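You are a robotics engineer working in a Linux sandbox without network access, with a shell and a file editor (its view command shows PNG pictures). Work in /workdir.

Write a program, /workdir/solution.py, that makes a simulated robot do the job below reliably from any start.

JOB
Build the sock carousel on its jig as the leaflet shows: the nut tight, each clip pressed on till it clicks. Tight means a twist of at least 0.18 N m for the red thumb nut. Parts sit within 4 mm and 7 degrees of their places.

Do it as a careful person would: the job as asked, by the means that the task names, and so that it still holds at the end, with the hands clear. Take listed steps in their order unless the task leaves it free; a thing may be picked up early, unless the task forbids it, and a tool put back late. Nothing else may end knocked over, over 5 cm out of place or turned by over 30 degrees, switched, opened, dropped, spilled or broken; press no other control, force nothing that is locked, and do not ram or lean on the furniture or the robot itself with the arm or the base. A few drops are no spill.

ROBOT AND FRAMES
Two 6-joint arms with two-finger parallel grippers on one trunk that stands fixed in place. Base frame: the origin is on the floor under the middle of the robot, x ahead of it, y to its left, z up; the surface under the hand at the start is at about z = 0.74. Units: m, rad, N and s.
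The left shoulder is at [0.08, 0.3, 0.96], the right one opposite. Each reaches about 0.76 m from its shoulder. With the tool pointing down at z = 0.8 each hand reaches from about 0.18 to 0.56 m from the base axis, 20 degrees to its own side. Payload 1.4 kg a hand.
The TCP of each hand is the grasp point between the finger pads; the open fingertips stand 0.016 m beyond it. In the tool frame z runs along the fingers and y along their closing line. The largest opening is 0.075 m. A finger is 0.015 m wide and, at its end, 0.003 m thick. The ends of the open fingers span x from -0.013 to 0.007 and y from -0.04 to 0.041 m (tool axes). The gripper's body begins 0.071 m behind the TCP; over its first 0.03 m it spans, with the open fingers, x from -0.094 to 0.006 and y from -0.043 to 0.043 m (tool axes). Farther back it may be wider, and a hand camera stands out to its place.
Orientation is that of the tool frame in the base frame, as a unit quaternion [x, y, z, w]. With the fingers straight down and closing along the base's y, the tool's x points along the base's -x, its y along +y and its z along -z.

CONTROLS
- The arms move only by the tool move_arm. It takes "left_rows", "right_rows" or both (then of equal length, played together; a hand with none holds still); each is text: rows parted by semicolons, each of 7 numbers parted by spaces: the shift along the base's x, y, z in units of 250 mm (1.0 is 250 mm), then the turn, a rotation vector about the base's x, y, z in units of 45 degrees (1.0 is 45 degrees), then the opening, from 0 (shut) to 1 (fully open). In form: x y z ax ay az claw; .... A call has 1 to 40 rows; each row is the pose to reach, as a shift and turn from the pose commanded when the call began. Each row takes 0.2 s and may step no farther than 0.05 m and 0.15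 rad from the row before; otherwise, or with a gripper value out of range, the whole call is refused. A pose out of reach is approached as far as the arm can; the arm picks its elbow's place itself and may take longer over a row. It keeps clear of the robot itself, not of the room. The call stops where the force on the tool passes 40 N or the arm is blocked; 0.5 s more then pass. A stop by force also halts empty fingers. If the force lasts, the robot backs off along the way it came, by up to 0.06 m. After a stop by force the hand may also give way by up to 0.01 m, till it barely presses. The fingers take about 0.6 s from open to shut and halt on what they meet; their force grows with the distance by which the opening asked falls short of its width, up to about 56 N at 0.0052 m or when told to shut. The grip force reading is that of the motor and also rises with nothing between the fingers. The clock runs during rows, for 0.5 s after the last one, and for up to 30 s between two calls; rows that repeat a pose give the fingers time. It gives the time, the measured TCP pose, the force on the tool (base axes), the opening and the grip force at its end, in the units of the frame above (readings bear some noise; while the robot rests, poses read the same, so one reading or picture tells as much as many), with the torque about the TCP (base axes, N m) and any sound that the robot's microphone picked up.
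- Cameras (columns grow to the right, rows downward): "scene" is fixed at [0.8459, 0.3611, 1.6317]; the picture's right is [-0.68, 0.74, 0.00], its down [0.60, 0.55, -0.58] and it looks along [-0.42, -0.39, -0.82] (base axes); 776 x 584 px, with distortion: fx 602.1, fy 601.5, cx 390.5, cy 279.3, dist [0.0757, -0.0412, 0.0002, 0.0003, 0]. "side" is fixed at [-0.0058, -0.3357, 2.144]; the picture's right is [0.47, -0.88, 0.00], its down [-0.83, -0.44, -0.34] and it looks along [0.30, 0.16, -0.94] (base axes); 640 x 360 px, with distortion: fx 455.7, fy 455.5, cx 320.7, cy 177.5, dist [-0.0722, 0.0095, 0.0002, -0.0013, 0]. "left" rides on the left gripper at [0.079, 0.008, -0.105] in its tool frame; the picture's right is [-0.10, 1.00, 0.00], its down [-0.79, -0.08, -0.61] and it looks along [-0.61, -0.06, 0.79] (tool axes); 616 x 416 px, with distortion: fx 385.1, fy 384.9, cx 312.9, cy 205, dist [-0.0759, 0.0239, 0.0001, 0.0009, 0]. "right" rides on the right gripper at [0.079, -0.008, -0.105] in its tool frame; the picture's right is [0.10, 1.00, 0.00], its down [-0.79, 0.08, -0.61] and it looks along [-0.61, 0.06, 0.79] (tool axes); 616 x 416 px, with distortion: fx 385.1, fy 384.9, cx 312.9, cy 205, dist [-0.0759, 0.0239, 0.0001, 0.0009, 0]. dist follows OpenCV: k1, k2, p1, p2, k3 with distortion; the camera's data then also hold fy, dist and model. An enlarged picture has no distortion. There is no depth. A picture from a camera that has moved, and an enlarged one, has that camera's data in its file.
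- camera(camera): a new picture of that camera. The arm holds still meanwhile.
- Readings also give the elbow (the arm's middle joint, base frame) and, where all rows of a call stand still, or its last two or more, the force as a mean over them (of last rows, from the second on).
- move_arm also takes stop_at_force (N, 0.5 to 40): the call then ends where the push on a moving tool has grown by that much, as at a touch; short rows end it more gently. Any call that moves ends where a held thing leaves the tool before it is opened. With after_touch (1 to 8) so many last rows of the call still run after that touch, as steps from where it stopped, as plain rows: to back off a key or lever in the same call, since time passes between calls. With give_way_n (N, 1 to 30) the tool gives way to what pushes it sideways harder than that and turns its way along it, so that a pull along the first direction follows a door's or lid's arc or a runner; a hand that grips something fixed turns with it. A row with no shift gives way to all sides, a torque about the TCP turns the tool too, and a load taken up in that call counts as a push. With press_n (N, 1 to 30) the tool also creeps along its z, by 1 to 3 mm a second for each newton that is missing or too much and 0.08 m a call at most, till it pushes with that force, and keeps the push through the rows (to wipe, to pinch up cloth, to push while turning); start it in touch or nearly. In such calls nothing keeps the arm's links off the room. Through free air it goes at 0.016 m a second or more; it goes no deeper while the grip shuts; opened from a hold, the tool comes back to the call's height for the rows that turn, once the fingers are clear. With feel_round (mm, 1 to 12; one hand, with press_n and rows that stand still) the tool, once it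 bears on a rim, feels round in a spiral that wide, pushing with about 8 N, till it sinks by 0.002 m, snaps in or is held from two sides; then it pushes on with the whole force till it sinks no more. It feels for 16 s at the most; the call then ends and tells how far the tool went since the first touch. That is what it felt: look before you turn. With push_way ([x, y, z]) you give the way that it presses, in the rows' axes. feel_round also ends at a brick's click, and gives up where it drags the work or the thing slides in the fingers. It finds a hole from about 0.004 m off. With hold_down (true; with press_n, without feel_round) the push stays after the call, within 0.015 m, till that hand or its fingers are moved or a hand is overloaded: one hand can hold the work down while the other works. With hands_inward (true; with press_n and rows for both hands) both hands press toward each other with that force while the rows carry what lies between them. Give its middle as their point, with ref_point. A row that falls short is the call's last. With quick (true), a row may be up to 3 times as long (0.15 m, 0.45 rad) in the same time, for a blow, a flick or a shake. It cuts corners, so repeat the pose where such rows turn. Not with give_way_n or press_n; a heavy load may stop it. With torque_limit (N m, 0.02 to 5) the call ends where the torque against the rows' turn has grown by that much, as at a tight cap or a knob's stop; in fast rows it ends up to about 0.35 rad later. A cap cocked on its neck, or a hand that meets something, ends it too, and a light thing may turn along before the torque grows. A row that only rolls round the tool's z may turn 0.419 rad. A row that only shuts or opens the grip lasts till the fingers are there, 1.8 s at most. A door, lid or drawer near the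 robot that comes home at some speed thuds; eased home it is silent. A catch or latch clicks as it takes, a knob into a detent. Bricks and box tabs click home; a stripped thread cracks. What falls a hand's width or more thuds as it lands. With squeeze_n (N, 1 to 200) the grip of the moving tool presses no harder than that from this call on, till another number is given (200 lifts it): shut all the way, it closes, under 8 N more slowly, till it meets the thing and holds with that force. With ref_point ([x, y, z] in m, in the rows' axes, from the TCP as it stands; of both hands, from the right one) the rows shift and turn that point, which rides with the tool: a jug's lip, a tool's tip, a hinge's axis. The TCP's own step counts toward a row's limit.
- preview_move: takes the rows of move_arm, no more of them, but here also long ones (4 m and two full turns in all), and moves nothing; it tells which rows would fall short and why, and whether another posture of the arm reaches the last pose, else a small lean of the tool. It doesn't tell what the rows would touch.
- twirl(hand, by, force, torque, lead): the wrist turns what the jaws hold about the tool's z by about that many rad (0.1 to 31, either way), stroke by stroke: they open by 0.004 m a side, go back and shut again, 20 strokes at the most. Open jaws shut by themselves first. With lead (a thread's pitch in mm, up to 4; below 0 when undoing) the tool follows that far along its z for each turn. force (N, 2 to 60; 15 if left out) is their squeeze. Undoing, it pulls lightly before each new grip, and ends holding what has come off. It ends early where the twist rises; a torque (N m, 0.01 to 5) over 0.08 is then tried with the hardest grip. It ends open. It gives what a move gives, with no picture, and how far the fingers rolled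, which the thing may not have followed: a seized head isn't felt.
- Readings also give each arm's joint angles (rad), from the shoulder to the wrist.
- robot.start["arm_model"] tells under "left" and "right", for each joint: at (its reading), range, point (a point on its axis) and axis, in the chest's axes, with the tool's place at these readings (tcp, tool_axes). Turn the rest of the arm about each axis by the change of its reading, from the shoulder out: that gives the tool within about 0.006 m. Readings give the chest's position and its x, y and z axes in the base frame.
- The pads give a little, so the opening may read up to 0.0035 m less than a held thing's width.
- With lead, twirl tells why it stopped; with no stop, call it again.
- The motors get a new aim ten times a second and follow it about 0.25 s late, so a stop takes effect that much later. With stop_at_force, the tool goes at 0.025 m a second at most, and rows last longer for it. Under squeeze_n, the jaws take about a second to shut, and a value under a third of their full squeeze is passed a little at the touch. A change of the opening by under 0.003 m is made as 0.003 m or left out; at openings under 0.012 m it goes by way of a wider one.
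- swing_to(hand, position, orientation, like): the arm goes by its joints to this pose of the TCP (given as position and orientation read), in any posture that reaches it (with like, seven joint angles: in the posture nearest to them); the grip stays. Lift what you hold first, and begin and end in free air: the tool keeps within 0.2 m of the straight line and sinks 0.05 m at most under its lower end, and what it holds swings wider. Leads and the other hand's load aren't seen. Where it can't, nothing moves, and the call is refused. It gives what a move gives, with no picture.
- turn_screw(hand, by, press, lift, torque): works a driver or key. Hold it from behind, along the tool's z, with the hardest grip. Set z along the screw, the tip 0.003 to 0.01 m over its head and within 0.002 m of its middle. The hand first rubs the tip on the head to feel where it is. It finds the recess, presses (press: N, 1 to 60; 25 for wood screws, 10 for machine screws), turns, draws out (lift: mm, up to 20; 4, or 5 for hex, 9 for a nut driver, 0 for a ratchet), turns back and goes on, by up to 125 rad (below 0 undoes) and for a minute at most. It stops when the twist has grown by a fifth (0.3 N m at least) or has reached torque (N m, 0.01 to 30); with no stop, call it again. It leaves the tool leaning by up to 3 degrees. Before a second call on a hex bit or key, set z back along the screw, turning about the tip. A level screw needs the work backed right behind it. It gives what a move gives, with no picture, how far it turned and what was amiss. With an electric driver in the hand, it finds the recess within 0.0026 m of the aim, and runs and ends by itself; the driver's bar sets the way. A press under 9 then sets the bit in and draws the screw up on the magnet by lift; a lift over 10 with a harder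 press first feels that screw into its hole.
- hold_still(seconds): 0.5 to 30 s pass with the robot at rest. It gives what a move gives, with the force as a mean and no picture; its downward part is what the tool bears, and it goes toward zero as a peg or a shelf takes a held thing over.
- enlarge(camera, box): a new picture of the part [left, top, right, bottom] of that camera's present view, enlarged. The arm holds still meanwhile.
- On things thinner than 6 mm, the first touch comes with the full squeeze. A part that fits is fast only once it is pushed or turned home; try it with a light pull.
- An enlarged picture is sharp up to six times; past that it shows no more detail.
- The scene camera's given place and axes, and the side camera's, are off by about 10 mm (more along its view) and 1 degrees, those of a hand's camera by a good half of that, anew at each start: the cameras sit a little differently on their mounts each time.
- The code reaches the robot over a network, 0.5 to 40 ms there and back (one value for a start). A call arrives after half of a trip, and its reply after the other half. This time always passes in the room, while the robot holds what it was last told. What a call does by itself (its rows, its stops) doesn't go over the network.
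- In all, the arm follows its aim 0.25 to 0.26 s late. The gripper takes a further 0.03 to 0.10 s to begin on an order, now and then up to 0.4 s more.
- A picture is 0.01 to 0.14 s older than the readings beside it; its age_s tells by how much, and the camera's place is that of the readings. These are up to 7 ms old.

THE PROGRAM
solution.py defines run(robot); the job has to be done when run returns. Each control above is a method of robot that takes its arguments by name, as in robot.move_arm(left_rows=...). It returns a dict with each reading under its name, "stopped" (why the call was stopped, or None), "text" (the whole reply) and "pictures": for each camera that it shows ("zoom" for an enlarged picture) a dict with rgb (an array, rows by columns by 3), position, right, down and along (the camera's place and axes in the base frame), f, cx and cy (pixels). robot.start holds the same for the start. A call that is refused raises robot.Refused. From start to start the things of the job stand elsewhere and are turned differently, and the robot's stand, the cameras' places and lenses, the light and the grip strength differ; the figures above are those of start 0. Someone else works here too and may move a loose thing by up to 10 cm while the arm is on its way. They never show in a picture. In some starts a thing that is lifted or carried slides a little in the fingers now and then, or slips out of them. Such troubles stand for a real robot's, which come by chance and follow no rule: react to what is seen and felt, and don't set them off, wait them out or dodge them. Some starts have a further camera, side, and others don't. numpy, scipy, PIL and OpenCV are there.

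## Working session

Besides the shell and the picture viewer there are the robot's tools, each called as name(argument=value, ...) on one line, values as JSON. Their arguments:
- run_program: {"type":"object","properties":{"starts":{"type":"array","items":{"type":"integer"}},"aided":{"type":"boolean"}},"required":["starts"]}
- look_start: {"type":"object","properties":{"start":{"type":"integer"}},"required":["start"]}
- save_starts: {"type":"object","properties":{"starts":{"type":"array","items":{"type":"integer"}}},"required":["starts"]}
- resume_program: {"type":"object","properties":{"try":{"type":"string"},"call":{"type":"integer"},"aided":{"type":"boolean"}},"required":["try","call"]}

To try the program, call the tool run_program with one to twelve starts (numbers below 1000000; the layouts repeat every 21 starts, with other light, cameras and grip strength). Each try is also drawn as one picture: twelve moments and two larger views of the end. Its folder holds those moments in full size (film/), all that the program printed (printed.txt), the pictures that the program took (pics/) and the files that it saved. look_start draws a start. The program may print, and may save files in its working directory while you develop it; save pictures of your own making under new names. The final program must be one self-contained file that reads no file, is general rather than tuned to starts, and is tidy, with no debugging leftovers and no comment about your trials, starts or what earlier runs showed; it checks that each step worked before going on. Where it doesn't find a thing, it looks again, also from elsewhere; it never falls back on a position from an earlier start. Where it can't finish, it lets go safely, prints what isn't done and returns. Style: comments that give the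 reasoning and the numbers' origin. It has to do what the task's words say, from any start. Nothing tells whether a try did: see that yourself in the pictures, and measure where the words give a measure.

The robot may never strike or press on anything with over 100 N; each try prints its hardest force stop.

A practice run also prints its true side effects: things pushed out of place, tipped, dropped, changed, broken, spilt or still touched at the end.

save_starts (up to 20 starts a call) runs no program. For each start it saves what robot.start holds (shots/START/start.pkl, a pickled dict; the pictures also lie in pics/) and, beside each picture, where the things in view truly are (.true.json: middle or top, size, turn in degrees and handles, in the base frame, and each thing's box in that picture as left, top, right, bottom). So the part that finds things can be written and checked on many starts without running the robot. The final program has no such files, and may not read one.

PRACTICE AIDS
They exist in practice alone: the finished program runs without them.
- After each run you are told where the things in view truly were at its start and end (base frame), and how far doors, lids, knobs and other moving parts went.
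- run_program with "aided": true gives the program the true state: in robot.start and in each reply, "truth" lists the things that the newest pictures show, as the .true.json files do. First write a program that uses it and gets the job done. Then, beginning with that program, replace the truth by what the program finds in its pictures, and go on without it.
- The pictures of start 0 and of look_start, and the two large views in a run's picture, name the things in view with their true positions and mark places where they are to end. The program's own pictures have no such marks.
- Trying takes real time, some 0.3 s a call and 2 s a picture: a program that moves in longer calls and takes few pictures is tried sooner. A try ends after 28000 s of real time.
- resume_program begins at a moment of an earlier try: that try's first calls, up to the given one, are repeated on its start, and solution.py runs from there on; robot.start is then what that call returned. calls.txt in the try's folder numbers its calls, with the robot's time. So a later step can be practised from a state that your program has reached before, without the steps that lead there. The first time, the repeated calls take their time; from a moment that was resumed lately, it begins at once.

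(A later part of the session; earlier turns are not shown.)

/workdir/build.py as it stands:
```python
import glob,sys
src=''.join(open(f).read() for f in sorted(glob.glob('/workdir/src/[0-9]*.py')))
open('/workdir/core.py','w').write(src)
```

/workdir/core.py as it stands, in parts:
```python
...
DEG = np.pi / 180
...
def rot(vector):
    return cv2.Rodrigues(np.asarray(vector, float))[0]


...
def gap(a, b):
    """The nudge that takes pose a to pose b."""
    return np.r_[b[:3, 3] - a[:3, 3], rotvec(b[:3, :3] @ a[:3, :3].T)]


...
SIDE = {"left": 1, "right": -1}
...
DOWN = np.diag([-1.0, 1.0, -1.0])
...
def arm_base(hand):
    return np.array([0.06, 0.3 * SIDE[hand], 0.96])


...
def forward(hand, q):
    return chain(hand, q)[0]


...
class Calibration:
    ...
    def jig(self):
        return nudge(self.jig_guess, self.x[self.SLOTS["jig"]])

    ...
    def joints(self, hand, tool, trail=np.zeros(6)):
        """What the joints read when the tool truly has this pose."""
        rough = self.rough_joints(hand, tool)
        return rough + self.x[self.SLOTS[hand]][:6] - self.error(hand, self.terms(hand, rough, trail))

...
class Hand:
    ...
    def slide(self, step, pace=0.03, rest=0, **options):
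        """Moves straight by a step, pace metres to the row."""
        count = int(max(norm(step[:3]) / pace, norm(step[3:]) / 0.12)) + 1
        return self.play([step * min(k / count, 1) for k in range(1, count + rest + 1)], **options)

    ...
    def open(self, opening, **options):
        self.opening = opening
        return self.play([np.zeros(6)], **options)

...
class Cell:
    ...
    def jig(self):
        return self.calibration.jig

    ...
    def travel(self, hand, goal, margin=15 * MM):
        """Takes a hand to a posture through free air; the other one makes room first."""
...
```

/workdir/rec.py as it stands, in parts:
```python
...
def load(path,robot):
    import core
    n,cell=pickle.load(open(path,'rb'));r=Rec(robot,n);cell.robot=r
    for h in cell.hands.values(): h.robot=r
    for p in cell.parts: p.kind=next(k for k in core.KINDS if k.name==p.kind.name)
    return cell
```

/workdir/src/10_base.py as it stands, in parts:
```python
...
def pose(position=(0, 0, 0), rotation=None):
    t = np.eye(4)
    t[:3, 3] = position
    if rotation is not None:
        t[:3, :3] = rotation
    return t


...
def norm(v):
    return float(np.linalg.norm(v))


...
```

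```bash
cd /workdir && cat src/70_cell.py src/75_parts.py
```

```text
# ---------------------------------------------------------------- the work place

def aimed(z, x_hint):
    """Axes with this z, and x as near to the hint as can be."""
    z = unit(np.asarray(z, float))
    x = unit(x_hint - (x_hint @ z) * z)
    return np.array([x, np.cross(z, x), z]).T


class Part:
    def __init__(self, kind, place):
        self.kind, self.place = kind, place
        self.fitted, self.sharp = False, 0.0

    @property
    def middle(self):
        return apply(self.place, self.kind.middle)

    def solids(self):
        return [s.at(self.place) for s in self.kind.solids]


class Cell:
    """The robot, and what it knows of the things on the table."""

    # Drawn in and turned outward, a hand is clear of the table and of the other arm's work.
    PARKED = np.array([-0.6, -0.25, 1.75, 1.3, np.pi / 2, 0])

    def __init__(self, robot):
        self.robot, self.calibration = robot, Calibration()
        self.hands = {name: Hand(robot, name, self.calibration) for name in SIDE}
        self.leaflet = self.board = None
        self.parts = []
        self.jig_known = self.slots_known = False
        self.random = np.random.default_rng(0)

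    @property
    def jig(self):
        return self.calibration.jig

    def other(self, hand):
        return self.hands["left" if hand.name == "right" else "right"]

    def obstacles(self, without=()):
        solids = [TABLE_SOLID] + TRUNK_SOLIDS
        for place, pieces in ((self.jig if self.jig_known else None, JIG_SOLIDS), (self.leaflet, LEAFLET_SOLIDS), (self.board, BOARD_SOLIDS)):
            solids += [s.at(place) for s in pieces if place is not None]
        held = [hand.held for hand in self.hands.values()]
        return solids + [s for part in self.parts if part not in held and part not in without for s in part.solids()]

    def room_at(self, hand, postures, balls, solids):
        """The clearance of an arm in each posture."""
        tools = np.array([self.calibration.tool(hand.name, q) for q in postures])
        return clearance(np.concatenate([carried(tools, balls), arm_balls(hand.name, np.array(postures))], axis=1), solids)

    def route(self, hand, goal, margin):
        """Postures to pass on the way to goal, or None. An end may have less room than the
        margin; the way then has to gain room as it leaves that end."""
        balls, solids = hand.balls(), self.obstacles() + self.other(hand).solids()
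        ends = np.minimum(self.room_at(hand, [hand.q, goal], balls, solids), margin) - 1.5 * MM

        def free(a, b):
            path = np.linspace(a, b, int(np.abs(b - a).max() / 0.04) + 3)
            need = np.minimum(ends[0] + 0.05 * np.abs(path - hand.q).max(axis=1), ends[1] + 0.05 * np.abs(path - goal).max(axis=1))
            return np.all(self.room_at(hand, path, balls, solids) >= np.minimum(need, margin))

        def raised(q, height):
            high = inverse(hand.name, shift(z=height) @ forward(hand.name, q))
            return high if np.isfinite(strain(high)) else drawn_in(q, height / 0.3)

        def drawn_in(q, share):
            return q + share * (np.r_[q[0], 0.1, 1.5, 1.3, q[4:]] - q)

        ways = [[goal]]
        for lift, amounts in ((raised, (0.04, 0.09, 0.15)), (drawn_in, (0.5, 1))):
            for amount in amounts:
                first, last = lift(hand.q, amount), lift(goal, amount)
                ways += [[lift((hand.q + goal) / 2, amount), goal], [first, goal], [last, goal], [first, last, goal]]
        ways += [[raised(hand.q, 0.06), drawn_in(self.random.uniform(np.minimum(hand.q, goal), np.maximum(hand.q, goal)), self.random.random()),
                  raised(goal, 0.06), goal] for _ in range(20)]
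        return next((way for way in ways if all(free(a, b) for a, b in zip([hand.q] + way, way))), None)

    def travel(self, hand, goal, margin=15 * MM):
        """Takes a hand to a posture through free air; the other one makes room first."""
        other = self.other(hand)
        if other.held is None and goal is not self.PARKED and np.abs(other.q - self.PARKED).max() > 0.2:
            path = np.linspace(hand.q, goal, 6)
            near = clearance(np.concatenate([carried(np.array([forward(hand.name, q) for q in path]), hand.balls()),
                                             arm_balls(hand.name, path)], axis=1), other.solids(), 0.1)
            if near.min() < 0.1:
                self.travel(other, self.PARKED)
        way = self.route(hand, goal, margin) or self.route(hand, goal, margin / 2)
        if way is None:
            raise Trouble(f"no free way for the {hand.name} arm")
        hand.sweep(way)

    def fixed_views(self):
        views = []
        for name in self.robot.start["pictures"]:
            if name not in SIDE:
                view = View(self.robot.camera(camera=name)["pictures"][name], name)
                view.pose = self.calibration.camera(view)
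                views.append(view)
        return views

    # ------------------------------------------------------------ finding the jig, and calibrating on it

    def blockers(self, view, without=()):
        """What may stand between a camera and a thing, in the camera's frame."""
        back = inv(view.pose)
        things = [(part.kind.shape, back @ part.place, 1.5 * MM) for part in self.parts
                  if part not in without and view.inside(view.project(part.middle), -150)
                  and all(part is not hand.held for hand in self.hands.values())]
        if view.camera in SIDE:
            hand, own = self.hands[view.camera], inv(self.calibration.mount(view.camera))
            things.append((hand_shape(view.opening), own, 1.2 * MM))
            if hand.held is not None and hand.held not in without:
                things.append((hand.held.kind.shape, own @ hand.grip, 2 * MM))
        return things

    def sight_fingers(self, view):
        """The fingers in a hand's own picture tell where its camera sits."""
        shape = Shape(fingers(view.opening, 4))
        shape.sharp[:] = False
        seen = inv(self.calibration.mount(view.camera))
        offset, _ = Edges(view, shape, seen, spacing=3).best_shift(28)
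        seen = nudge(seen, np.r_[offset / view.f * 0.12, 0, 0, 0, 0])
        x, covariance, (score,) = fit_edges([(view, shape, lambda x: nudge(seen, x), ())], [5 * MM] * 3 + [1 * DEG] * 3, (14, 9, 5, 3))
        if score > 0.45:
            self.calibration.add(view, "hand", nudge(seen, x), covariance + np.diag([0.3 * MM] * 3 + [0.3 * DEG] * 3) ** 2)
            view.pose = self.calibration.camera(view)
        return score > 0.45

    def sight_jig(self, view):
        """Fits the jig to a view, and adds that to the calibration. Tells whether it was seen."""
        seen, unsure = self.calibration.expect(view, "jig")
        blockers = self.blockers(view)
        doubt = np.sqrt(unsure[0, 0] + unsure[1, 1]) / seen[2, 3] * view.f
        hub = HUB if not any(part.fitted for part in self.parts) else None
        if doubt > 6:
            offset, _ = Edges(view, RIM, seen, blockers).best_shift(int(min(3.5 * doubt, 130)))
            moved = np.r_[(view.pixels(seen[:3, 3]) + offset - view.centre) / view.f, 1]
            seen = pose(rotation=rot(np.cross(unit(seen[:3, 3]), unit(moved)))) @ seen
            x, _, _ = fit_edges([(view, RIM, lambda x: nudge(seen, x), blockers)], [0.01, 0.01, 0.02, 0.07, 0.07, 0.07], (24, 16, 10, 5))
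            seen = nudge(seen, x)
        if hub and (doubt > 6 or np.trace(unsure[3:, 3:]) > (2 * DEG) ** 2):
            turns = np.arange(-36, 36, 3) * DEG
            scores = [Edges(view, hub, seen @ turn(Z, a), blockers, 2.5).best_shift(3)[1] for a in turns]
            seen = seen @ turn(Z, turns[np.argmax(scores)])
        targets = [(view, shape, lambda x: nudge(seen, x), blockers) for shape in (RIM, hub) if shape]
        x, covariance, scores = fit_edges(targets, [5 * MM] * 3 + [3 * DEG] * 3, (8, 5, 3))
        self.last_scores = scores
        if scores[0] < 0.3 or scores[-1] < 0.25:
            return False
        self.calibration.add(view, "jig", nudge(seen, x), covariance)
        view.pose = self.calibration.camera(view)
        return True

    def viewpoints(self, hand, point, distances, count):
        """Random postures from which a hand's camera has a point just above its fingertips."""
        tools = []
        for _ in range(count):
            lean = rot(np.r_[self.random.uniform(-0.8, 0.8, 2), 0])
            axes = lean @ rot(Z * self.random.uniform(-np.pi, np.pi)) @ DOWN
            camera = pose(rotation=axes) @ self.calibration.mount(hand.name)
            ray = unit(np.array([self.random.uniform(-0.2, 0.2), self.random.uniform(-0.3, -0.2), 1]))
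            tools.append(pose(point - apply(camera, ray * self.random.uniform(*distances)), axes))
        postures = self.calibration.rough_joints(hand.name, np.array(tools))
        return postures[strain(postures) < 0.8]

    def calibrate(self, hand, count=8):
        """Looks at the jig from the postures that teach most about this arm."""
        solids = self.obstacles()
        postures = self.viewpoints(hand, self.jig[:3, 3], (0.2, 0.42), 1500)[:150]
        room = self.room_at(hand, postures, hand_balls(hand.name, WIDEST), solids)
        views = []
        for q in postures[room > 0.035]:
            view = SimpleNamespace(camera=hand.name, q=q, terms=Calibration.terms(hand.name, q, np.zeros(6)))
            camera = self.calibration.camera(view)
            view.steep, view.distance = -unit(self.jig[:3, 3] - camera[:3, 3])[2], norm(self.jig[:3, 3] - camera[:3, 3])
            if view.steep > 0.55:
                views.append(view)
        seen = own = 0

        def worth(view):
            if seen == 0:
                return view.steep - 3 * abs(view.distance - 0.3) - 0.1 * np.abs(view.q - hand.q).max()
            _, rates, noise = self.calibration.predict(view, "jig")
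            noise = noise + np.diag([1.5 * MM] * 3 + [0.6 * DEG] * 3) ** 2 * view.distance ** 2
            gain = np.linalg.slogdet(np.eye(6) + np.linalg.solve(noise, rates @ self.calibration.covariance @ rates.T))[1]
            return gain - 0.15 * gain * np.abs(view.q - hand.q).max()

        for _ in range(2 * count):
            if seen == count or not views:
                break
            goal = views.pop(int(np.argmax([worth(v) for v in views]))).q
            hand.opening = (WIDEST, 45 * MM)[min(own, 1)]
            self.travel(hand, goal, 30 * MM)
            view = hand.look()
            if own < 2:
                own += self.sight_fingers(view)
            seen += self.sight_jig(view)
            self.debug_view(view, seen, own)
        if seen < 3:
            raise Trouble(f"the {hand.name} camera doesn't find the jig")

    def locate_jig(self):
        """Finds the jig roughly: in the first pictures, then with the arms out of the way, then
        with the hands' cameras from several places."""
        views = [View(picture, name) for name, picture in self.robot.start["pictures"].items()]
        for hand in self.hands.values():
            self.travel(hand, self.PARKED)
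        fixed = self.fixed_views()
        finds = [find_rim(view) for view in views + fixed]
        for name, azimuth in (("left", 0.4), ("right", 0.4), ("left", -0.1), ("right", -0.1), ("left", 0.8), ("right", 0.8)):
            # The board and the floor score up to about 0.4.
            if max(score for _, score in finds) > 0.55:
                break
            self.travel(self.hands[name], np.array([azimuth, 0, 1.3, 1.3, np.pi / 2, 0]))
            finds.append(find_rim(self.hands[name].look()))
        middle, score = max(finds, key=lambda find: find[1])
        if score < 0.45:
            raise Trouble("the jig isn't to be seen")
        self.calibration.jig_guess, self.jig_known = pose(middle), True
        self.leaflet, _ = find_leaflet(fixed, middle)

    def work_area(self):
        """Spots on the table, 2 cm apart, where a part may lie within reach."""
        spots = grid_of(np.arange(-0.05, 0.85, 0.02), np.arange(-0.9, 0.9, 0.02), [TABLE + 6 * MM])
        reach = np.min([np.linalg.norm((spots - arm_base(name))[:, :2], axis=1) for name in SIDE], axis=0)
        ahead, aside, _ = apply(inv(self.leaflet), spots).T
        return spots[(reach < 0.74) & (np.linalg.norm((spots - self.jig[:3, 3])[:, :2], axis=1) > 0.11)
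                     & ((ahead < 0) | (np.abs(aside) > 0.22)) & ((spots[:, 0] > 0.15) | (np.abs(spots[:, 1]) > 0.44))]

    def in_sight(self, view, spots):
        """Which spots a view shows, with no finger, jig, leaflet or shelf before them."""
        eye = view.pose[:3, 3]
        shown = view.inside(view.project(spots), 12) & (apply(inv(view.pose), spots)[:, 2] > 0.05)
        things = [(RIM, self.jig), (STAND, self.jig), (LEAFLET, self.leaflet), (SHELF, np.eye(4))]
        if view.camera in SIDE:
            things.append((hand_shape(view.opening), view.pose @ inv(self.calibration.mount(view.camera))))
        for shape, place in things:
            shown[shown] = ~shape.hides(apply(inv(place), eye), apply(inv(place), spots[shown]), 2 * MM)
        return shown

    def overlooks(self, hand, spots):
        """Postures from which a hand's camera looks down on the table from about 0.35 m."""
        solids, views = self.obstacles(), []
        aims = spots[self.random.integers(len(spots), size=40)]
        postures = np.vstack([self.viewpoints(hand, aim, (0.3, 0.45), 40)[:3] for aim in aims])
        for q in postures[self.room_at(hand, postures, hand_balls(hand.name, 0), solids) > 0.035] if len(postures) else []:
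            view = copy.copy(hand.any_view)
            view.q, view.opening, view.pose = q, 0.0, self.calibration.tool(hand.name, q) @ self.calibration.mount(hand.name)
            rays = spots - view.pose[:3, 3]
            distance = np.linalg.norm(rays, axis=1)
            view.shown = self.in_sight(view, spots) & (distance < 0.56) & (-rays[:, 2] > 0.62 * distance)
            views.append(view)
        return views


# ---------------------------------------------------------------- finding the parts

def colour_map(view, colour):
    """How surely each pixel has a part's colour, from 0 to 1. The limits lie midway between the
    parts' tints and those of the table and the wood, in light and in shadow."""
    light, red, yellow = view.tones.transpose(2, 0, 1)
    if colour == "green":
        return ramp(-red, 0.12, 0.26) * ramp(yellow, -0.15, -0.03)
    if colour == "blue":
        return ramp(-yellow, 0.12, 0.26) * ramp(-red, 0.08, 0.2)
    if colour == "red":
        return ramp(red - 0.6 * yellow, 0.22, 0.4)
    if colour == "yellow":
        return ramp(yellow - 1.25 * red, 0.25, 0.42) * ramp(red, -0.12, -0.02) * ramp(yellow, 0.3, 0.45)
    return ramp(-np.hypot(red, yellow), -0.3, -0.2) * ramp(light, 4.3, 4.7)


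def silhouette(view, shape, place, grow=0):
    mask = np.zeros(view.rgb.shape[:2], np.uint8)
    for piece in shape.pieces:
        seen = apply(inv(view.pose) @ place, piece)
        if seen[:, 2].min() > 0.005:
            cv2.fillConvexPoly(mask, cv2.convexHull(np.clip(view.pixels(seen), -3e4, 3e4).round().astype(np.int32)), 1)
    return cv2.dilate(mask, np.ones((2 * grow + 1, 2 * grow + 1), np.uint8)) > 0


class Finder(Cell):
    """Keeps the list of parts in step with what the pictures show."""

    def support(self, spot):
        """The height of what a thing lies on at this spot."""
        x, y, _ = apply(inv(self.board), spot)
        return TABLE + BOARD_TOP * MM * (abs(x) < 0.145 and abs(y) < 0.064)

    def by_board(self, spot):
        """Whether a clip with its middle here could lean on the board's edge or on a peg of it."""
        x, y, _ = apply(inv(self.board), spot)
        return abs(x) < 0.175 and abs(y) < 0.094

    def screens(self, view):
        """The big things that may hide a part from a camera, in the room's frame."""
        things = [(RIM, self.jig), (STAND, self.jig), (LEAFLET, self.leaflet), (SHELF, np.eye(4))]
        if view.camera in SIDE:
            things.append((hand_shape(view.opening), view.pose @ inv(self.calibration.mount(view.camera))))
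        return things

    def fit_part(self, views, kind, guess, spread, schedule, without=()):
        """Lays a part on the edges of views. spread is given for a shift and a turn about its
        middle, in the guess's own axes. Returns its place and how well it fits, from 0 to 1."""
        centre, back = guess @ pose(kind.middle), pose(-kind.middle)
        targets = []
        for view in views:
            eye = inv(view.pose)
            blockers = self.blockers(view, without) + [(RIM, eye @ self.jig, 1 * MM)] * int(centre[2, 3] < JIG_TOP)
            targets.append((view, kind.shape, lambda x, eye=eye: eye @ centre @ twist(x) @ back, blockers))
        x, _, scores = fit_edges(targets, spread, schedule, spacing=3.0)
        return centre @ twist(x) @ back, float(np.mean(scores))

    def resting_spread(self, kind, place):
        """How far a fit may take a part from a resting place, in the part's axes."""
        leaning = kind in CLIPS and self.by_board(apply(place, kind.middle))
        room = np.diag([4 * MM, 4 * MM, (4 if leaning else 1.2) * MM] + [(8 if leaning else 0.7) * DEG] * 2 + [(0.01 if kind.round else 10) * DEG]) ** 2
        return both(place.T) @ room @ both(place)

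    def colour_share(self, view, colours, part_points):
        """The share of a part's points that are in sight, and the mean colour at them."""
        shown = self.in_sight(view, part_points, 3)
        return shown.mean(), sample(colours, view.project(part_points[shown])[:, None]).mean() if shown.any() else 0.0

    def settle_on(self, view, kind, spot, yaw, without=()):
        """The resting place near a spot and heading, either way round, that fits a view best."""
        scale = view.f / norm(spot - view.pose[:3, 3])
        schedule = [max(3, int(mm * MM * scale)) for mm in (4, 2.5, 1.2)] + [3]
        fits = []
        for rest in kind.rests:
            for flip in (0,) if kind.round else (0, np.pi):
                guess = pose((*spot[:2], self.support(spot)), rot(Z * (yaw + flip))) @ rest
                fits.append(self.fit_part([view], kind, guess, self.resting_spread(kind, guess), schedule, without))
        return sorted(fits, key=lambda fit: -fit[1])

    def blob_guesses(self, view, kind, colours, unknown):
        """Spots and headings at which a part's body would cover its colour best, blob by blob."""
        count, labels, stats, centres = cv2.connectedComponentsWithStats((colours > 0.5).astype(np.uint8))
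        height = apply(kind.rests[0], kind.middle)[2]
        flat = apply(kind.rests[0], kind.body)
        length, width = np.ptp(apply(kind.rests[0], kind.shape.corners), axis=0)[:2] / 2
        around = np.array([(x, y * (width + 5 * MM), height) for x in np.linspace(-length, length, 8) for y in (1, -1)]
                          + [(x * (length + 4 * MM), y * width / 2, height) for x in (1, -1) for y in (-1, -0.3, 0.3, 1)])
        for k in 1 + np.argsort(-stats[1:, 4]):
            spot = view.on_level(centres[k], TABLE + height)
            scale = view.f / norm(spot - view.pose[:3, 3])
            if view.rays(centres[k])[2] > -0.4 or not self.on_table(spot) or stats[k, 4] < 1.1 * length * width * scale ** 2:
                continue
            pixels = np.argwhere(labels == k)[:, ::-1]
            spots = view.on_level(pixels[self.random.integers(len(pixels), size=250)], self.support(spot) + height) - height * Z
            best = None
            for yaw in [0] if kind.round else np.arange(0, 180, 5) * DEG:
                inner, outer = (view.project(spots[:, None] + p @ rot(Z * yaw).T) for p in (flat, around))
                score = sample(colours + 0.5 * unknown, inner).mean(axis=1) - 0.6 * sample(colours, outer).mean(axis=1)
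                if best is None or score.max() > best[0]:
                    best = score.max(), spots[score.argmax()], yaw
            if best[0] > 0.4:
                yield best[1:]

    def disc_guesses(self, view, colours):
        """The white disc hardly stands out from the table; its dark hole does."""
        cell = 1.5 * MM
        xs, ys = np.arange(-0.26, 0.4, cell), np.arange(-0.65, 0.7, cell)
        spots = apply(self.table, grid_of(xs, ys, [12 * MM])).reshape(len(xs), len(ys), 3)
        uv = np.clip(view.project(spots), -9, 9999)
        light, plain = sample(view.tones, uv)[..., 0], (sample(colours, uv) * view.inside(uv)).astype(np.float32)
        radius = np.hypot(*np.mgrid[-16:17, -16:17]) * cell / MM

        def mean(image, inner, outer):
            ring = ((radius >= inner) & (radius < outer)).astype(np.float32)
            return cv2.filter2D(image, -1, ring / ring.sum())

        score = (mean(light, 6.5, 10.5) - mean(light, 0, 3.5)) * (mean(plain, 7, 22) > 0.85)
        for _ in range(3):
            i, j = np.unravel_index(score.argmax(), score.shape)
            if score[i, j] > 0.12 and self.in_sight(view, spots[i, j][None])[0]:
                yield spots[i, j] - 12 * MM * Z, 0.0
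            score[max(i - 12, 0):i + 13, max(j - 12, 0):j + 13] = 0

    def observe(self, view, kinds=KINDS):
        """Drops the loose parts that a view shows to be gone, and adds those that are new."""
        hidden = np.any([silhouette(view, shape, place, 2) for shape, place in self.screens(view)], axis=0)
        for kind in kinds:
            colours = (colour_map(view, kind.colour) * ~hidden).astype(np.float32)
            for part in [p for p in self.parts if p.kind is kind]:
                distance = norm(part.middle - view.pose[:3, 3])
                shown, colour = self.colour_share(view, colours, apply(part.place, kind.body))
                if self.is_loose(part) and shown > 0.5 and distance < 0.6:
                    sharp = shown ** 2 * view.f / distance
                    if colour < 0.3 or sharp > 1.15 * part.sharp:
                        self.parts.remove(part)
                        if self.add_part(view, kind, colours, part.middle, self.lengthwise(part)) is None and colour > 0.3:
                            self.parts.append(part)
            for part in self.parts:
                if part.kind is kind:
                    colours[silhouette(view, kind.shape, part.place, 3)] = 0
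            for _ in range(3):
                guesses = self.disc_guesses(view, colours) if kind is DISC else self.blob_guesses(view, kind, colours, hidden.astype(np.float32))
                added = [part for part in (self.add_part(view, kind, colours, *guess) for guess in guesses) if part]
                for part in added:
                    colours[silhouette(view, kind.shape, part.place, 3)] = 0
                if not added or kind.count == 1:
                    break

    def add_part(self, view, kind, colours, spot, yaw):
        distance = norm(spot - view.pose[:3, 3])
        if distance > 0.62:
            return None
        fits = self.settle_on(view, kind, spot, yaw)
        place, score = fits[0]
        part = Part(kind, place)
        shown, colour = self.colour_share(view, colours, apply(place, kind.body))
        twin = any(p.kind is kind and min(s.distance(part.middle) for s in p.solids()) < 2 * MM for p in self.parts)
        self.debug_fit(view, kind, fits, shown, colour, twin)
        if twin or shown < 0.55 or colour < 0.55 or score < 0.25:
            return None
        part.sharp = shown ** 2 * view.f / distance
        self.parts.append(part)
        return part

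    def lengthwise(self, part):
        """The heading of a lying part's length."""
        return heading(part.place[:3, 2 if part.kind in CLIPS else 0])

    def is_loose(self, part):
        return not part.fitted and all(part is not hand.held for hand in self.hands.values())

    def on_table(self, spot):
        x, y, _ = apply(inv(self.table), spot)
        return -0.26 < x < 0.45 and abs(y) < 0.72

    def in_sight(self, view, spots, border=12):
        """Which spots a view shows, with no finger, jig, leaflet or shelf before them."""
        shown = view.inside(view.project(spots), border) & (apply(inv(view.pose), spots)[:, 2] > 0.05)
        for shape, place in self.screens(view):
            shown[shown] = ~shape.hides(apply(inv(place), view.pose[:3, 3]), apply(inv(place), spots[shown]), 1 * MM)
        return shown
```

```bash
cd /workdir && cat solution.py dev.py rec.py det.py
```

```text
import sys,os,time,pickle
os.environ['OMP_NUM_THREADS']='1'
sys.path.insert(0,'/workdir')
from dev import *
import rec
cv2.setNumThreads(1)
VS=[]
def dv(self,view,seen,own):
    VS.append(('cal',rec.slim(view),self.last_scores))
Cell.debug_view=dv
def run(robot):
    t=time.time();r=rec.Rec(robot);c=Cell(r)
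    try:
        c.locate_jig()
        for h in sorted(c.hands.values(),key=lambda h:norm(arm_base(h.name)-c.jig[:3,3])):
            c.calibrate(h);c.travel(h,c.PARKED)
        print('cal',r.n,round(time.time()-t),round(time.process_time()),len(VS),c.jig[:2,3],np.round(np.min([v[2] for v in VS],0),2))
        for v in c.fixed_views(): c.sight_jig(v);VS.append(('fix',rec.slim(v),c.last_scores))
        spots=c.work_area();a=apply(inv(c.leaflet),spots);spots=spots[(np.linalg.norm((spots-c.jig[:3,3])[:,:2],axis=1)<.6)&(a[:,0]>-.55)&(a[:,0]<.1)]
        todo=np.ones(len(spots),bool)
        for h in c.hands.values():
            vs=c.overlooks(h,spots[spots[:,1]*SIDE[h.name]>-.1]);h.opening=0
            mine=spots[:,1]*SIDE[h.name]>-.1
            for k in range(7):
                v=max(vs,key=lambda v:(v.shown&todo[mine]).sum()*(1-.1*np.abs(v.q-h.q).max()))
                if (v.shown&todo[mine]).sum()<6: break
                c.travel(h,v.q,.03);w=h.look();todo[np.flatnonzero(mine)[v.shown]]=False;VS.append(('sur',rec.slim(w),0))
            c.travel(h,c.PARKED)
        print('survey',r.n,round(time.time()-t),len(VS),todo.mean().round(2))
        rec.save(c,'state.pkl')
    finally:
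        pickle.dump((VS,r.log),open('log.pkl','wb'))
from core import *
import pickle
from PIL import Image
np.set_printoptions(precision=3,suppress=True,linewidth=170)
def draw(view,items,scale=1,box=None):
    im=cv2.resize(view.rgb,None,fx=scale,fy=scale,interpolation=cv2.INTER_CUBIC)
    for it in items:
        shape,seen=it[:2];bl=it[2] if len(it)>2 else ();col=it[3] if len(it)>3 else (255,0,255)
        e=Edges(view,shape,seen,bl,spacing=4/scale)
        for u in (e.uv+.5)*scale-.5: cv2.circle(im,(int(round(u[0]*16)),int(round(u[1]*16))),10,col,-1,cv2.LINE_AA,4)
    if box is not None: im=im[int(box[1]*scale):int(box[3]*scale),int(box[0]*scale):int(box[2]*scale)]
    return im
def grid(ims,out,cols=3,w=None,labels=None):
    if w: ims=[cv2.resize(i,(w,int(i.shape[0]*w/i.shape[1])),interpolation=cv2.INTER_AREA if w<i.shape[1] else cv2.INTER_CUBIC) for i in ims]
    H=max(i.shape[0] for i in ims);W=max(i.shape[1] for i in ims);rows=-(-len(ims)//cols)
    M=np.zeros((rows*H,cols*W,3),np.uint8)
    for k,i in enumerate(ims):
        y,x=k//cols*H,k%cols*W;M[y:y+i.shape[0],x:x+i.shape[1]]=i
        cv2.putText(M,str(labels[k] if labels else k),(x+4,y+16),0,.5,(255,255,0),1,cv2.LINE_AA)
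    Image.fromarray(M).save(out)
def loadpic(path):
    import json
    d=json.load(open(path+'.json'));d['rgb']=np.array(Image.open(path+'.png').convert('RGB'));return d
def tcp(r,h): return pose(r[h+'_position'],Rotation.from_quat(r[h+'_orientation']).as_matrix())
def ba(items,make,G,free,iters=4,reach=4,prior=(.004,.004,.01,.06,.06,.06),gsig=2.):
    """items: list of dict(views=[(view,Tcam_from_group,blockers)],S=pose); make(g)->list of shapes' (pieces,marks)"""
    G=dict(G)
    for it in range(iters):
        defs=make(G);shapes=[Shape(*d) for d in defs]
        def corners(g): return [np.vstack(list(d[0])+[m[0] for m in d[1]]) for d in make(g)]
        c0=corners(G);dc=[[(b-a)/1e-3 for a,b in zip(c0,corners({**G,k:G[k]+1e-3}))] for k in free]
        H=np.eye(len(free))/gsig**2;b=np.zeros(len(free));back=[];sc=[]
        for item in items:
            S=item['S'];A=[];B=[];r=[];w=[]
            for v,T,bl in item['views']:
                for si,sh in enumerate(shapes):
                    e=Edges(v,sh,T@S,bl,3.)
                    if len(e)<8: continue
                    e.search(reach+1);miss,ww=e.match(T@S,max(.8,reach/3));o=e.offsets(T@S)
                    A.append(np.array([e.offsets(T@nudge(S,s))-o for s in np.eye(6)*1e-6]).T*1e6)
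                    p0=e.points;cols=[]
                    for d in dc:
                        dd=d[si][sh.edges[e.edge]];e.points=p0+1e-2*(dd[:,0]*(1-e.share[:,None])+dd[:,1]*e.share[:,None]);cols.append((e.offsets(T@S)-o)*100)
                    B.append(np.array(cols).T);r.append(miss);w.append(ww)
            A,B,r,w=np.vstack(A),np.vstack(B),np.concatenate(r),np.concatenate(w);item['score']=w.mean();sc.append(w.mean())
            Hi=np.linalg.inv(A.T@(A*w[:,None])+np.diag(np.array(item.get('prior',prior))**-2.));AB=A.T@(B*w[:,None]);ar=A.T@(r*w)
            H+=B.T@(B*w[:,None])-AB.T@Hi@AB;b+=B.T@(r*w)-AB.T@Hi@ar;back.append((Hi,AB,ar))
        d=np.linalg.solve(H,b)
        for k,x in zip(free,d): G[k]+=x
        for item,(Hi,AB,ar) in zip(items,back): item['S']=nudge(item['S'],Hi@(ar-AB@d))
    print('score',np.round(np.mean(sc),3),{k:round(float(v),2) for k,v in G.items()})
    return G
def full(v):
    r,g,b=np.log(cv2.GaussianBlur(v.rgb.astype(np.float32),(0,0),0.8)+12).transpose(2,0,1)
    v.tones=np.dstack([(r+g+b)/3,1.2*(r-g),0.9*(r+g)/2-0.9*b]);return v
# dev only: records calls, lets a state be saved and resumed
import pickle,time,numpy as np,copy
class Rec:
    def __init__(s,robot,n=0): s.r=robot;s.n=n;s.log=[];s.start=robot.start;s.Refused=robot.Refused;s.t0=time.time()
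    def __getattr__(s,name):
        if name.startswith('__') or name in('r','n','log'): raise AttributeError(name)
        f=getattr(s.r,name)
        def g(**kw):
            out=f(**kw);s.n+=1
            s.log.append((s.n,name,kw,{k:v for k,v in out.items() if k!='pictures'}));return out
        return g
def slim(v):
    v=copy.copy(v);v.tones=None;return v
def save(cell,path):
    r=cell.robot;cell.robot=None
    for h in cell.hands.values(): h.robot=None
    pickle.dump((r.n,cell),open(path,'wb'));cell.robot=r
    for h in cell.hands.values(): h.robot=r
def load(path,robot):
    import core
    n,cell=pickle.load(open(path,'rb'));r=Rec(robot,n);cell.robot=r
    for h in cell.hands.values(): h.robot=r
    for p in cell.parts: p.kind=next(k for k in core.KINDS if k.name==p.kind.name)
    return cell
from dev import *
import time,sys
T=pickle.load(open('alltruth.pkl','rb'))
def compare(c,s):
    out=[];used=[]
    for t in T[s]:
        k={'car':ARM,'cla':DISC,'red':NUT,'yel':YELLOW,'blu':BLUE}[t['name'][:3]];P=[p for p in c.parts if p.kind is k]
        p=min(P,key=lambda p:norm(p.middle-t['centre']),default=None)
        if p is None or norm(p.middle-t['centre'])>.02: out.append(f"MISSING {t['name'][:3]} {t['centre']}");continue
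        used.append(p);d=(p.middle-t['centre'])*1e3;o=f"{t['name'][0]}({d[0]:.0f},{d[1]:.0f},{d[2]:.0f})"
        if not k.round: o+=f"{wrap(c.lengthwise(p)-t['yaw']*DEG)/DEG:.0f}"
        if k in CLIPS: o+=f"/{np.degrees(np.arccos(p.place[2,2])):.0f}{'s' if abs(p.place[2,1])>.7 else ''}:{t['tilt']}"
        out.append(o)
    print(s,*out,'EXTRA',[(p.kind.name,p.middle.round(2)) for p in c.parts if p not in used])
if __name__=='__main__':
  ims=[]
  for s in(1,2,3,13,18):
    VS,log=pickle.load(open(f'runs/006_start{s}/log.pkl','rb'));c=pickle.load(open(f'runs/006_start{s}/state.pkl','rb'))[1];c.__class__=Finder
    for t,v,_ in VS: full(v).pose=c.calibration.camera(v)
    c.board,sb=find_board([v for t,v,_ in VS if t!='cal'],c.jig[:3,3]);c.table=pose((*c.jig[:2,3],TABLE),c.board[:3,:3])
    def dbg(view,kind,fits,shown,colour,twin):
        if kind is DISC or not(twin or shown<.55) and (colour<.55 or fits[0][1]<.25):
            u=view.project(apply(fits[0][0],kind.middle));u=np.clip(u,50,view.size-51);im=draw(view,[(kind.shape,inv(view.pose)@fits[0][0])],2,[*(u-50),*(u+50)])
            ims.append((im,f'{s} {fits[0][1]:.2f} c{colour:.2f} s{shown:.1f}'))
    c.debug_fit=dbg;t0=time.time()
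    for t,v,_ in VS:
        if t!='fix': c.observe(v)
    print(time.time()-t0,len(VS));compare(c,s)
  grid([i[0] for i in ims[:50]],'v/a.png',10,None,[i[1] for i in ims])
```

```bash
cd /workdir && ls runs runs/006_start2 v | head -60 && python -c "
import pickle
T=pickle.load(open('alltruth.pkl','rb'))
for t in T[2]: print(t)
"
```

```text
runs:
002_start0
003_start0
004_start0
004_start8
005_start0
006_start0
006_start1
006_start13
006_start18
006_start2
006_start3

runs/006_start2:
calls.txt
film
film.png
log.pkl
pics
printed.txt
solution.py
state.pkl

v:
a.png
a0.png
a8.png
all.png
b.png
c.png
m1.png
m2.png
sc0.png
sc1.png
sc10.png
sc11.png
sc12.png
sc13.png
sc14.png
sc15.png
sc16.png
sc17.png
sc18.png
sc19.png
sc2.png
sc3.png
sc4.png
sc5.png
sc6.png
sc7.png
sc8.png
sc9.png
scene.png
side.png
top.png
{'name': 'carousel arm', 'centre': [0.364, 0.24, 0.75], 'size': [0.124, 0.014, 0.02], 'yaw': 120.0, 'tilt': 0, 'foot_top_z': [0.74, 0.76], 'box': [353, 42, 472, 129]}
{'name': 'carousel arm', 'centre': [0.477, 0.269, 0.75], 'size': [0.124, 0.014, 0.02], 'yaw': 130.0, 'tilt': 0, 'foot_top_z': [0.74, 0.76], 'box': [388, 140, 484, 216]}
{'name': 'carousel arm', 'centre': [0.332, 0.343, 0.75], 'size': [0.124, 0.014, 0.02], 'yaw': -161.0, 'tilt': 0, 'foot_top_z': [0.74, 0.76], 'box': [498, -13, 539, 106]}
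{'name': 'carousel arm', 'centre': [0.223, 0.476, 0.75], 'size': [0.124, 0.014, 0.02], 'yaw': 22.0, 'tilt': 0, 'foot_top_z': [0.74, 0.76]}
{'name': 'carousel arm', 'centre': [0.417, 0.485, 0.75], 'size': [0.124, 0.014, 0.02], 'yaw': 81.0, 'tilt': 0, 'foot_top_z': [0.74, 0.76], 'box': [581, 104, 633, 123]}
{'name': 'clamp disc', 'centre': [0.335, 0.455, 0.746], 'size': [0.056, 0.053, 0.012], 'yaw': -21.0, 'tilt': 0, 'foot_top_z': [0.74, 0.752], 'box': [605, 8, 631, 65]}
{'name': 'red thumb nut', 'centre': [0.636, 0.311, 0.748], 'size': [0.028, 0.028, 0.016], 'yaw': 156.0, 'tilt': 0, 'foot_top_z': [0.74, 0.756]}
{'name': 'yellow sock clip', 'centre': [0.434, -0.331, 0.747], 'size': [0.014, 0.014, 0.047], 'yaw': -133.0, 'tilt': 91, 'foot_top_z': [0.739, 0.754]}
{'name': 'yellow sock clip', 'centre': [0.178, -0.096, 0.746], 'size': [0.014, 0.014, 0.047], 'yaw': 103.0, 'tilt': 93, 'foot_top_z': [0.738, 0.754]}
{'name': 'yellow sock clip', 'centre': [0.504, -0.066, 0.746], 'size': [0.014, 0.014, 0.047], 'yaw': 2.0, 'tilt': 93, 'foot_top_z': [0.738, 0.754]}
{'name': 'yellow sock clip', 'centre': [0.478, -0.247, 0.758], 'size': [0.014, 0.014, 0.047], 'yaw': -16.0, 'tilt': 93, 'foot_top_z': [0.75, 0.766], 'box': [24, 206, 39, 236]}
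{'name': 'yellow sock clip', 'centre': [0.327, -0.152, 0.746], 'size': [0.014, 0.014, 0.047], 'yaw': 2.0, 'tilt': 93, 'foot_top_z': [0.738, 0.754], 'box': [18, 75, 57, 121]}
{'name': 'blue sock clip', 'centre': [0.382, -0.259, 0.76], 'size': [0.017, 0.017, 0.056], 'yaw': -76.0, 'tilt': 93, 'foot_top_z': [0.75, 0.77], 'box': [-6, 148, 0, 160]}
{'name': 'blue sock clip', 'centre': [0.316, -0.355, 0.748], 'size': [0.017, 0.017, 0.056], 'yaw': -64.0, 'tilt': 93, 'foot_top_z': [0.738, 0.758]}
{'name': 'blue sock clip', 'centre': [0.178, -0.334, 0.748], 'size': [0.017, 0.017, 0.056], 'yaw': 47.0, 'tilt': 93, 'foot_top_z': [0.738, 0.758]}
{'name': 'blue sock clip', 'centre': [0.526, -0.149, 0.748], 'size': [0.017, 0.017, 0.056], 'yaw': -86.0, 'tilt': 93, 'foot_top_z': [0.738, 0.758], 'box': [95, 230, 135, 247]}
```

View /workdir/start0/pics/000_scene.png

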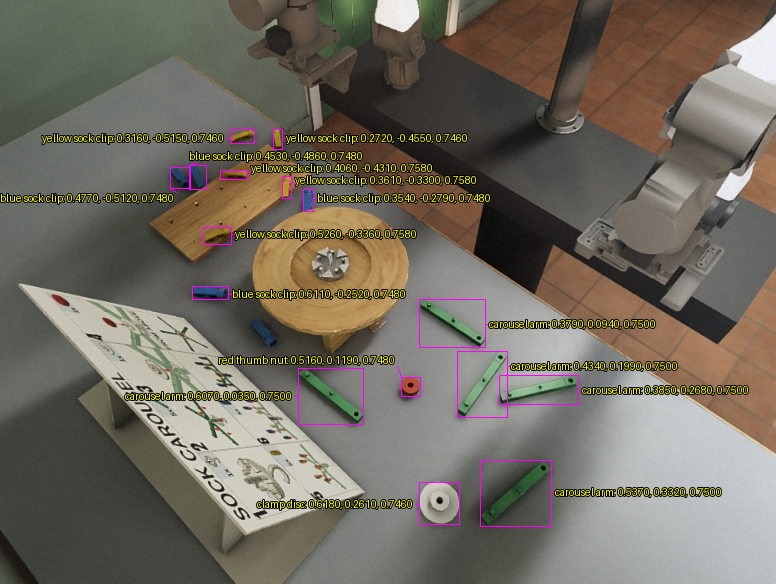

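```bash
cd /workdir && export OMP_NUM_THREADS=1 && python build.py && time python det.py
```

```text
6.852015733718872 27
1 c(1,0,-0)0 c(2,2,-1)-1 c(-2,3,0)0 c(2,4,-1)0 c(-0,0,-1)1 c(-0,2,1) r(1,3,-0) y(2,0,-0)0/93:93 y(1,1,0)1/91s:93 y(-3,-9,-1)-165/95:93 y(6,1,-0)2/93:93 y(5,-2,-0)0/93:93 b(7,-0,-3)-0/92:93 b(6,-4,-1)0/93:93 b(4,-0,-3)-2/92:93 b(6,8,-0)3/93:93 EXTRA [('blue clip', array([0.63, 0.21, 0.76]))]
5.4157726764678955 32
2 c(-0,2,-0)-0 c(0,3,-1)-1 c(2,-0,-1)-0 c(1,-4,-1)1 c(3,11,-0)0 c(2,-5,-0) r(5,4,-0) y(2,2,-1)88/89s:91 y(-1,0,-0)-178/93:93 y(-1,-1,-0)-0/93:93 y(-1,-2,-0)-20/91:93 y(-3,-0,-0)0/92:93 b(-2,-2,-0)-179/84:93 b(-2,-2,0)3/91s:93 b(-1,-1,-0)2/96:93 b(-1,-2,-1)0/93:93 EXTRA [('blue clip', array([ 0.49, -0.11,  0.75]))]
5.690197467803955 30
3 c(-2,2,-1)1 c(-2,1,-1)1 c(2,6,-0)-179 c(-3,8,-1)0 c(4,6,-1)1 c(-2,3,-0) r(-4,-4,-0) y(0,1,0)1/93:93 y(2,-9,-0)1/93:93 y(2,-4,-1)-89/91s:91 y(-0,0,1)-3/91s:93 y(1,1,-0)0/91:93 b(-1,1,-1)1/93:93 b(4,3,0)0/90:93 b(-2,-6,-1)-164/87:93 b(-0,1,-1)0/93:93 EXTRA [('blue clip', array([ 0.56, -0.08,  0.75]))]
5.292776346206665 32
13 c(6,6,-0)-180 c(2,2,-1)0 c(-1,-3,-0)-1 c(-1,-1,-0)-0 c(1,0,-0)3 c(-1,1,-1) r(-1,0,-0) y(2,-3,1)1/93:93 y(7,-3,-8)65/91s:113 y(1,-16,-11)-3/90:93 y(1,-1,-1)1/95:93 y(-1,4,0)-1/91s:93 b(-4,-17,-7)161/92:112 b(1,-3,1)1/96:93 b(3,-3,0)89/92:91 b(1,1,-0)-1/94:93 EXTRA [('blue clip', array([ 0.19, -0.24,  0.75]))]
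6.033595561981201 32
18 c(4,1,-1)0 c(1,-1,-1)-0 c(-0,2,-0)-0 c(3,6,-1)-0 c(4,2,-1)-180 c(0,1,0) r(-1,3,0) y(-1,0,0)-0/91s:93 y(0,-1,1)-1/92:93 y(-1,-0,0)1/93:93 y(-1,-2,1)-1/87s:93 y(-3,-5,1)-0/93:93 b(1,-2,-1)-0/95:93 b(-1,0,-1)-2/93:93 b(-1,-1,-1)0/93:93 b(-0,-3,-1)-1/92:93 EXTRA [('blue clip', array([ 0.23, -0.47,  0.75]))]
real	0m56.797s
user	0m56.761s
sys	0m1.997s
```

```bash
cd /workdir && python - <<'E'
from dev import *
L=pickle.load(open('layout.pkl','rb'))
for s,(j,l,b) in L.items():
    j=np.array(j);j=j[:3,3] if j.ndim==2 else j
    print(s,j[:2].round(2),[round(norm((j-arm_base(h))[:2]),2) for h in SIDE],end=' | ')
E
cat > solution.py <<'E'
import sys,os,time,pickle
os.environ['OMP_NUM_THREADS']='1'
sys.path.insert(0,'/workdir')
from dev import *
import rec
def run(robot):
    c=rec.load('/workdir/runs/006_start2/state.pkl',robot);r=c.robot;out=[]
    rng=np.random.default_rng(1)
    for name,yaw,tilt in (('left',0.5,0),('right',-.9,.5)):
        h=c.hands[name];h.opening=.02
        c.travel(h,c.calibration.joints(name,pose(c.jig[:3,3]+[0,0,.08],rot(Z*yaw)@rot(-Y*tilt)@DOWN)))
        for k in range(36):
            d=rng.normal(size=6)*[.1,.2,.5,1][k%4]*DEG if k%3 else d if k else np.zeros(6)
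            q=h.q;h.slide(gap(h.read,forward(name,q+d)),rest=(k>=24));out.append((name,q,d,h.q-q,h.reply[name+'_wrist_force']))
        c.travel(h,c.PARKED)
    pickle.dump(out,open('small.pkl','wb'))
E
```

```text
0 [ 0.47 -0.12] [0.59, 0.45] | 1 [0.4  0.34] [0.35, 0.72] | 2 [0.35 0.05] [0.38, 0.46] | 3 [0.48 0.04] [0.49, 0.54] | 4 [0.48 0.29] [0.42, 0.73] | 5 [0.4  0.06] [0.42, 0.5] | 6 [0.46 0.  ] [0.5, 0.5] | 7 [ 0.47 -0.11] [0.58, 0.45] | 8 [ 0.41 -0.16] [0.58, 0.38] | 9 [0.42 0.  ] [0.47, 0.47] | 10 [ 0.44 -0.02] [0.5, 0.48] | 11 [0.46 0.1 ] [0.44, 0.56] | 12 [ 0.42 -0.03] [0.49, 0.45] | 13 [0.65 0.72] [0.73, 1.18] | 14 [ 0.44 -0.02] [0.49, 0.47] | 15 [0.48 0.1 ] [0.46, 0.58] | 16 [ 0.42 -0.17] [0.59, 0.38] | 17 [0.47 0.02] [0.5, 0.52] | 18 [ 0.36 -0.1 ] [0.5, 0.36] | 19 [0.41 0.07] [0.42, 0.51] | 
```

resume_program(try="006_start2", call=76)

```text
start 2: the program ran to its end; ended at 198 s after 76 calls; force stops 0; side effects: none; picture: runs/007_start2/film.png
truly, at the start (base frame, m): carousel arm middle [0.364, 0.24, 0.75], turned 120.0 degrees; carousel arm middle [0.477, 0.269, 0.75], turned 130.0 degrees; carousel arm middle [0.332, 0.343, 0.75], turned -161.0 degrees; carousel arm middle [0.223, 0.476, 0.75], turned 22.0 degrees; carousel arm middle [0.417, 0.485, 0.75], turned 81.0 degrees; clamp disc middle [0.335, 0.455, 0.746], turned -21.0 degrees; red thumb nut middle [0.636, 0.311, 0.748], turned 156.0 degrees; yellow sock clip middle [0.434, -0.331, 0.747], turned -133.0 degrees; yellow sock clip middle [0.178, -0.096, 0.746], turned 103.0 degrees; yellow sock clip middle [0.504, -0.066, 0.746], turned 2.0 degrees; yellow sock clip middle [0.478, -0.247, 0.758], turned -16.0 degrees; yellow sock clip middle [0.327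, -0.152, 0.746], turned 2.0 degrees; blue sock clip middle [0.382, -0.259, 0.76], turned -76.0 degrees; blue sock clip middle [0.316, -0.355, 0.748], turned -64.0 degrees; blue sock clip middle [0.178, -0.334, 0.748], turned 47.0 degrees; blue sock clip middle [0.526, -0.149, 0.748], turned -86.0 degrees
truly, at the end (base frame, m): carousel arm middle [0.364, 0.24, 0.75], turned 120.0 degrees; carousel arm middle [0.477, 0.269, 0.75], turned 130.0 degrees; carousel arm middle [0.332, 0.343, 0.75], turned -161.0 degrees; carousel arm middle [0.223, 0.476, 0.75], turned 22.0 degrees; carousel arm middle [0.417, 0.485, 0.75], turned 81.0 degrees; clamp disc middle [0.335, 0.455, 0.746], turned -21.0 degrees; red thumb nut middle [0.636, 0.311, 0.748], turned 156.0 degrees; yellow sock clip middle [0.434, -0.331, 0.747], turned -133.0 degrees; yellow sock clip middle [0.178, -0.096, 0.746], turned 103.0 degrees; yellow sock clip middle [0.504, -0.066, 0.746], turned 2.0 degrees; yellow sock clip middle [0.478, -0.247, 0.758], turned -16.0 degrees; yellow sock clip middle [0.327, -0.152, 0.746], turned 2.0 degrees; blue sock clip middle [0.382, -0.259, 0.76], turned -76.0 degrees; blue sock clip middle [0.316, -0.355, 0.748], turned -64.0 degrees; blue sock clip middle [0.178, -0.334, 0.748], turned 47.0 degrees; blue sock clip middle [0.526, -0.149, 0.748], turned -86.0 degrees
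```

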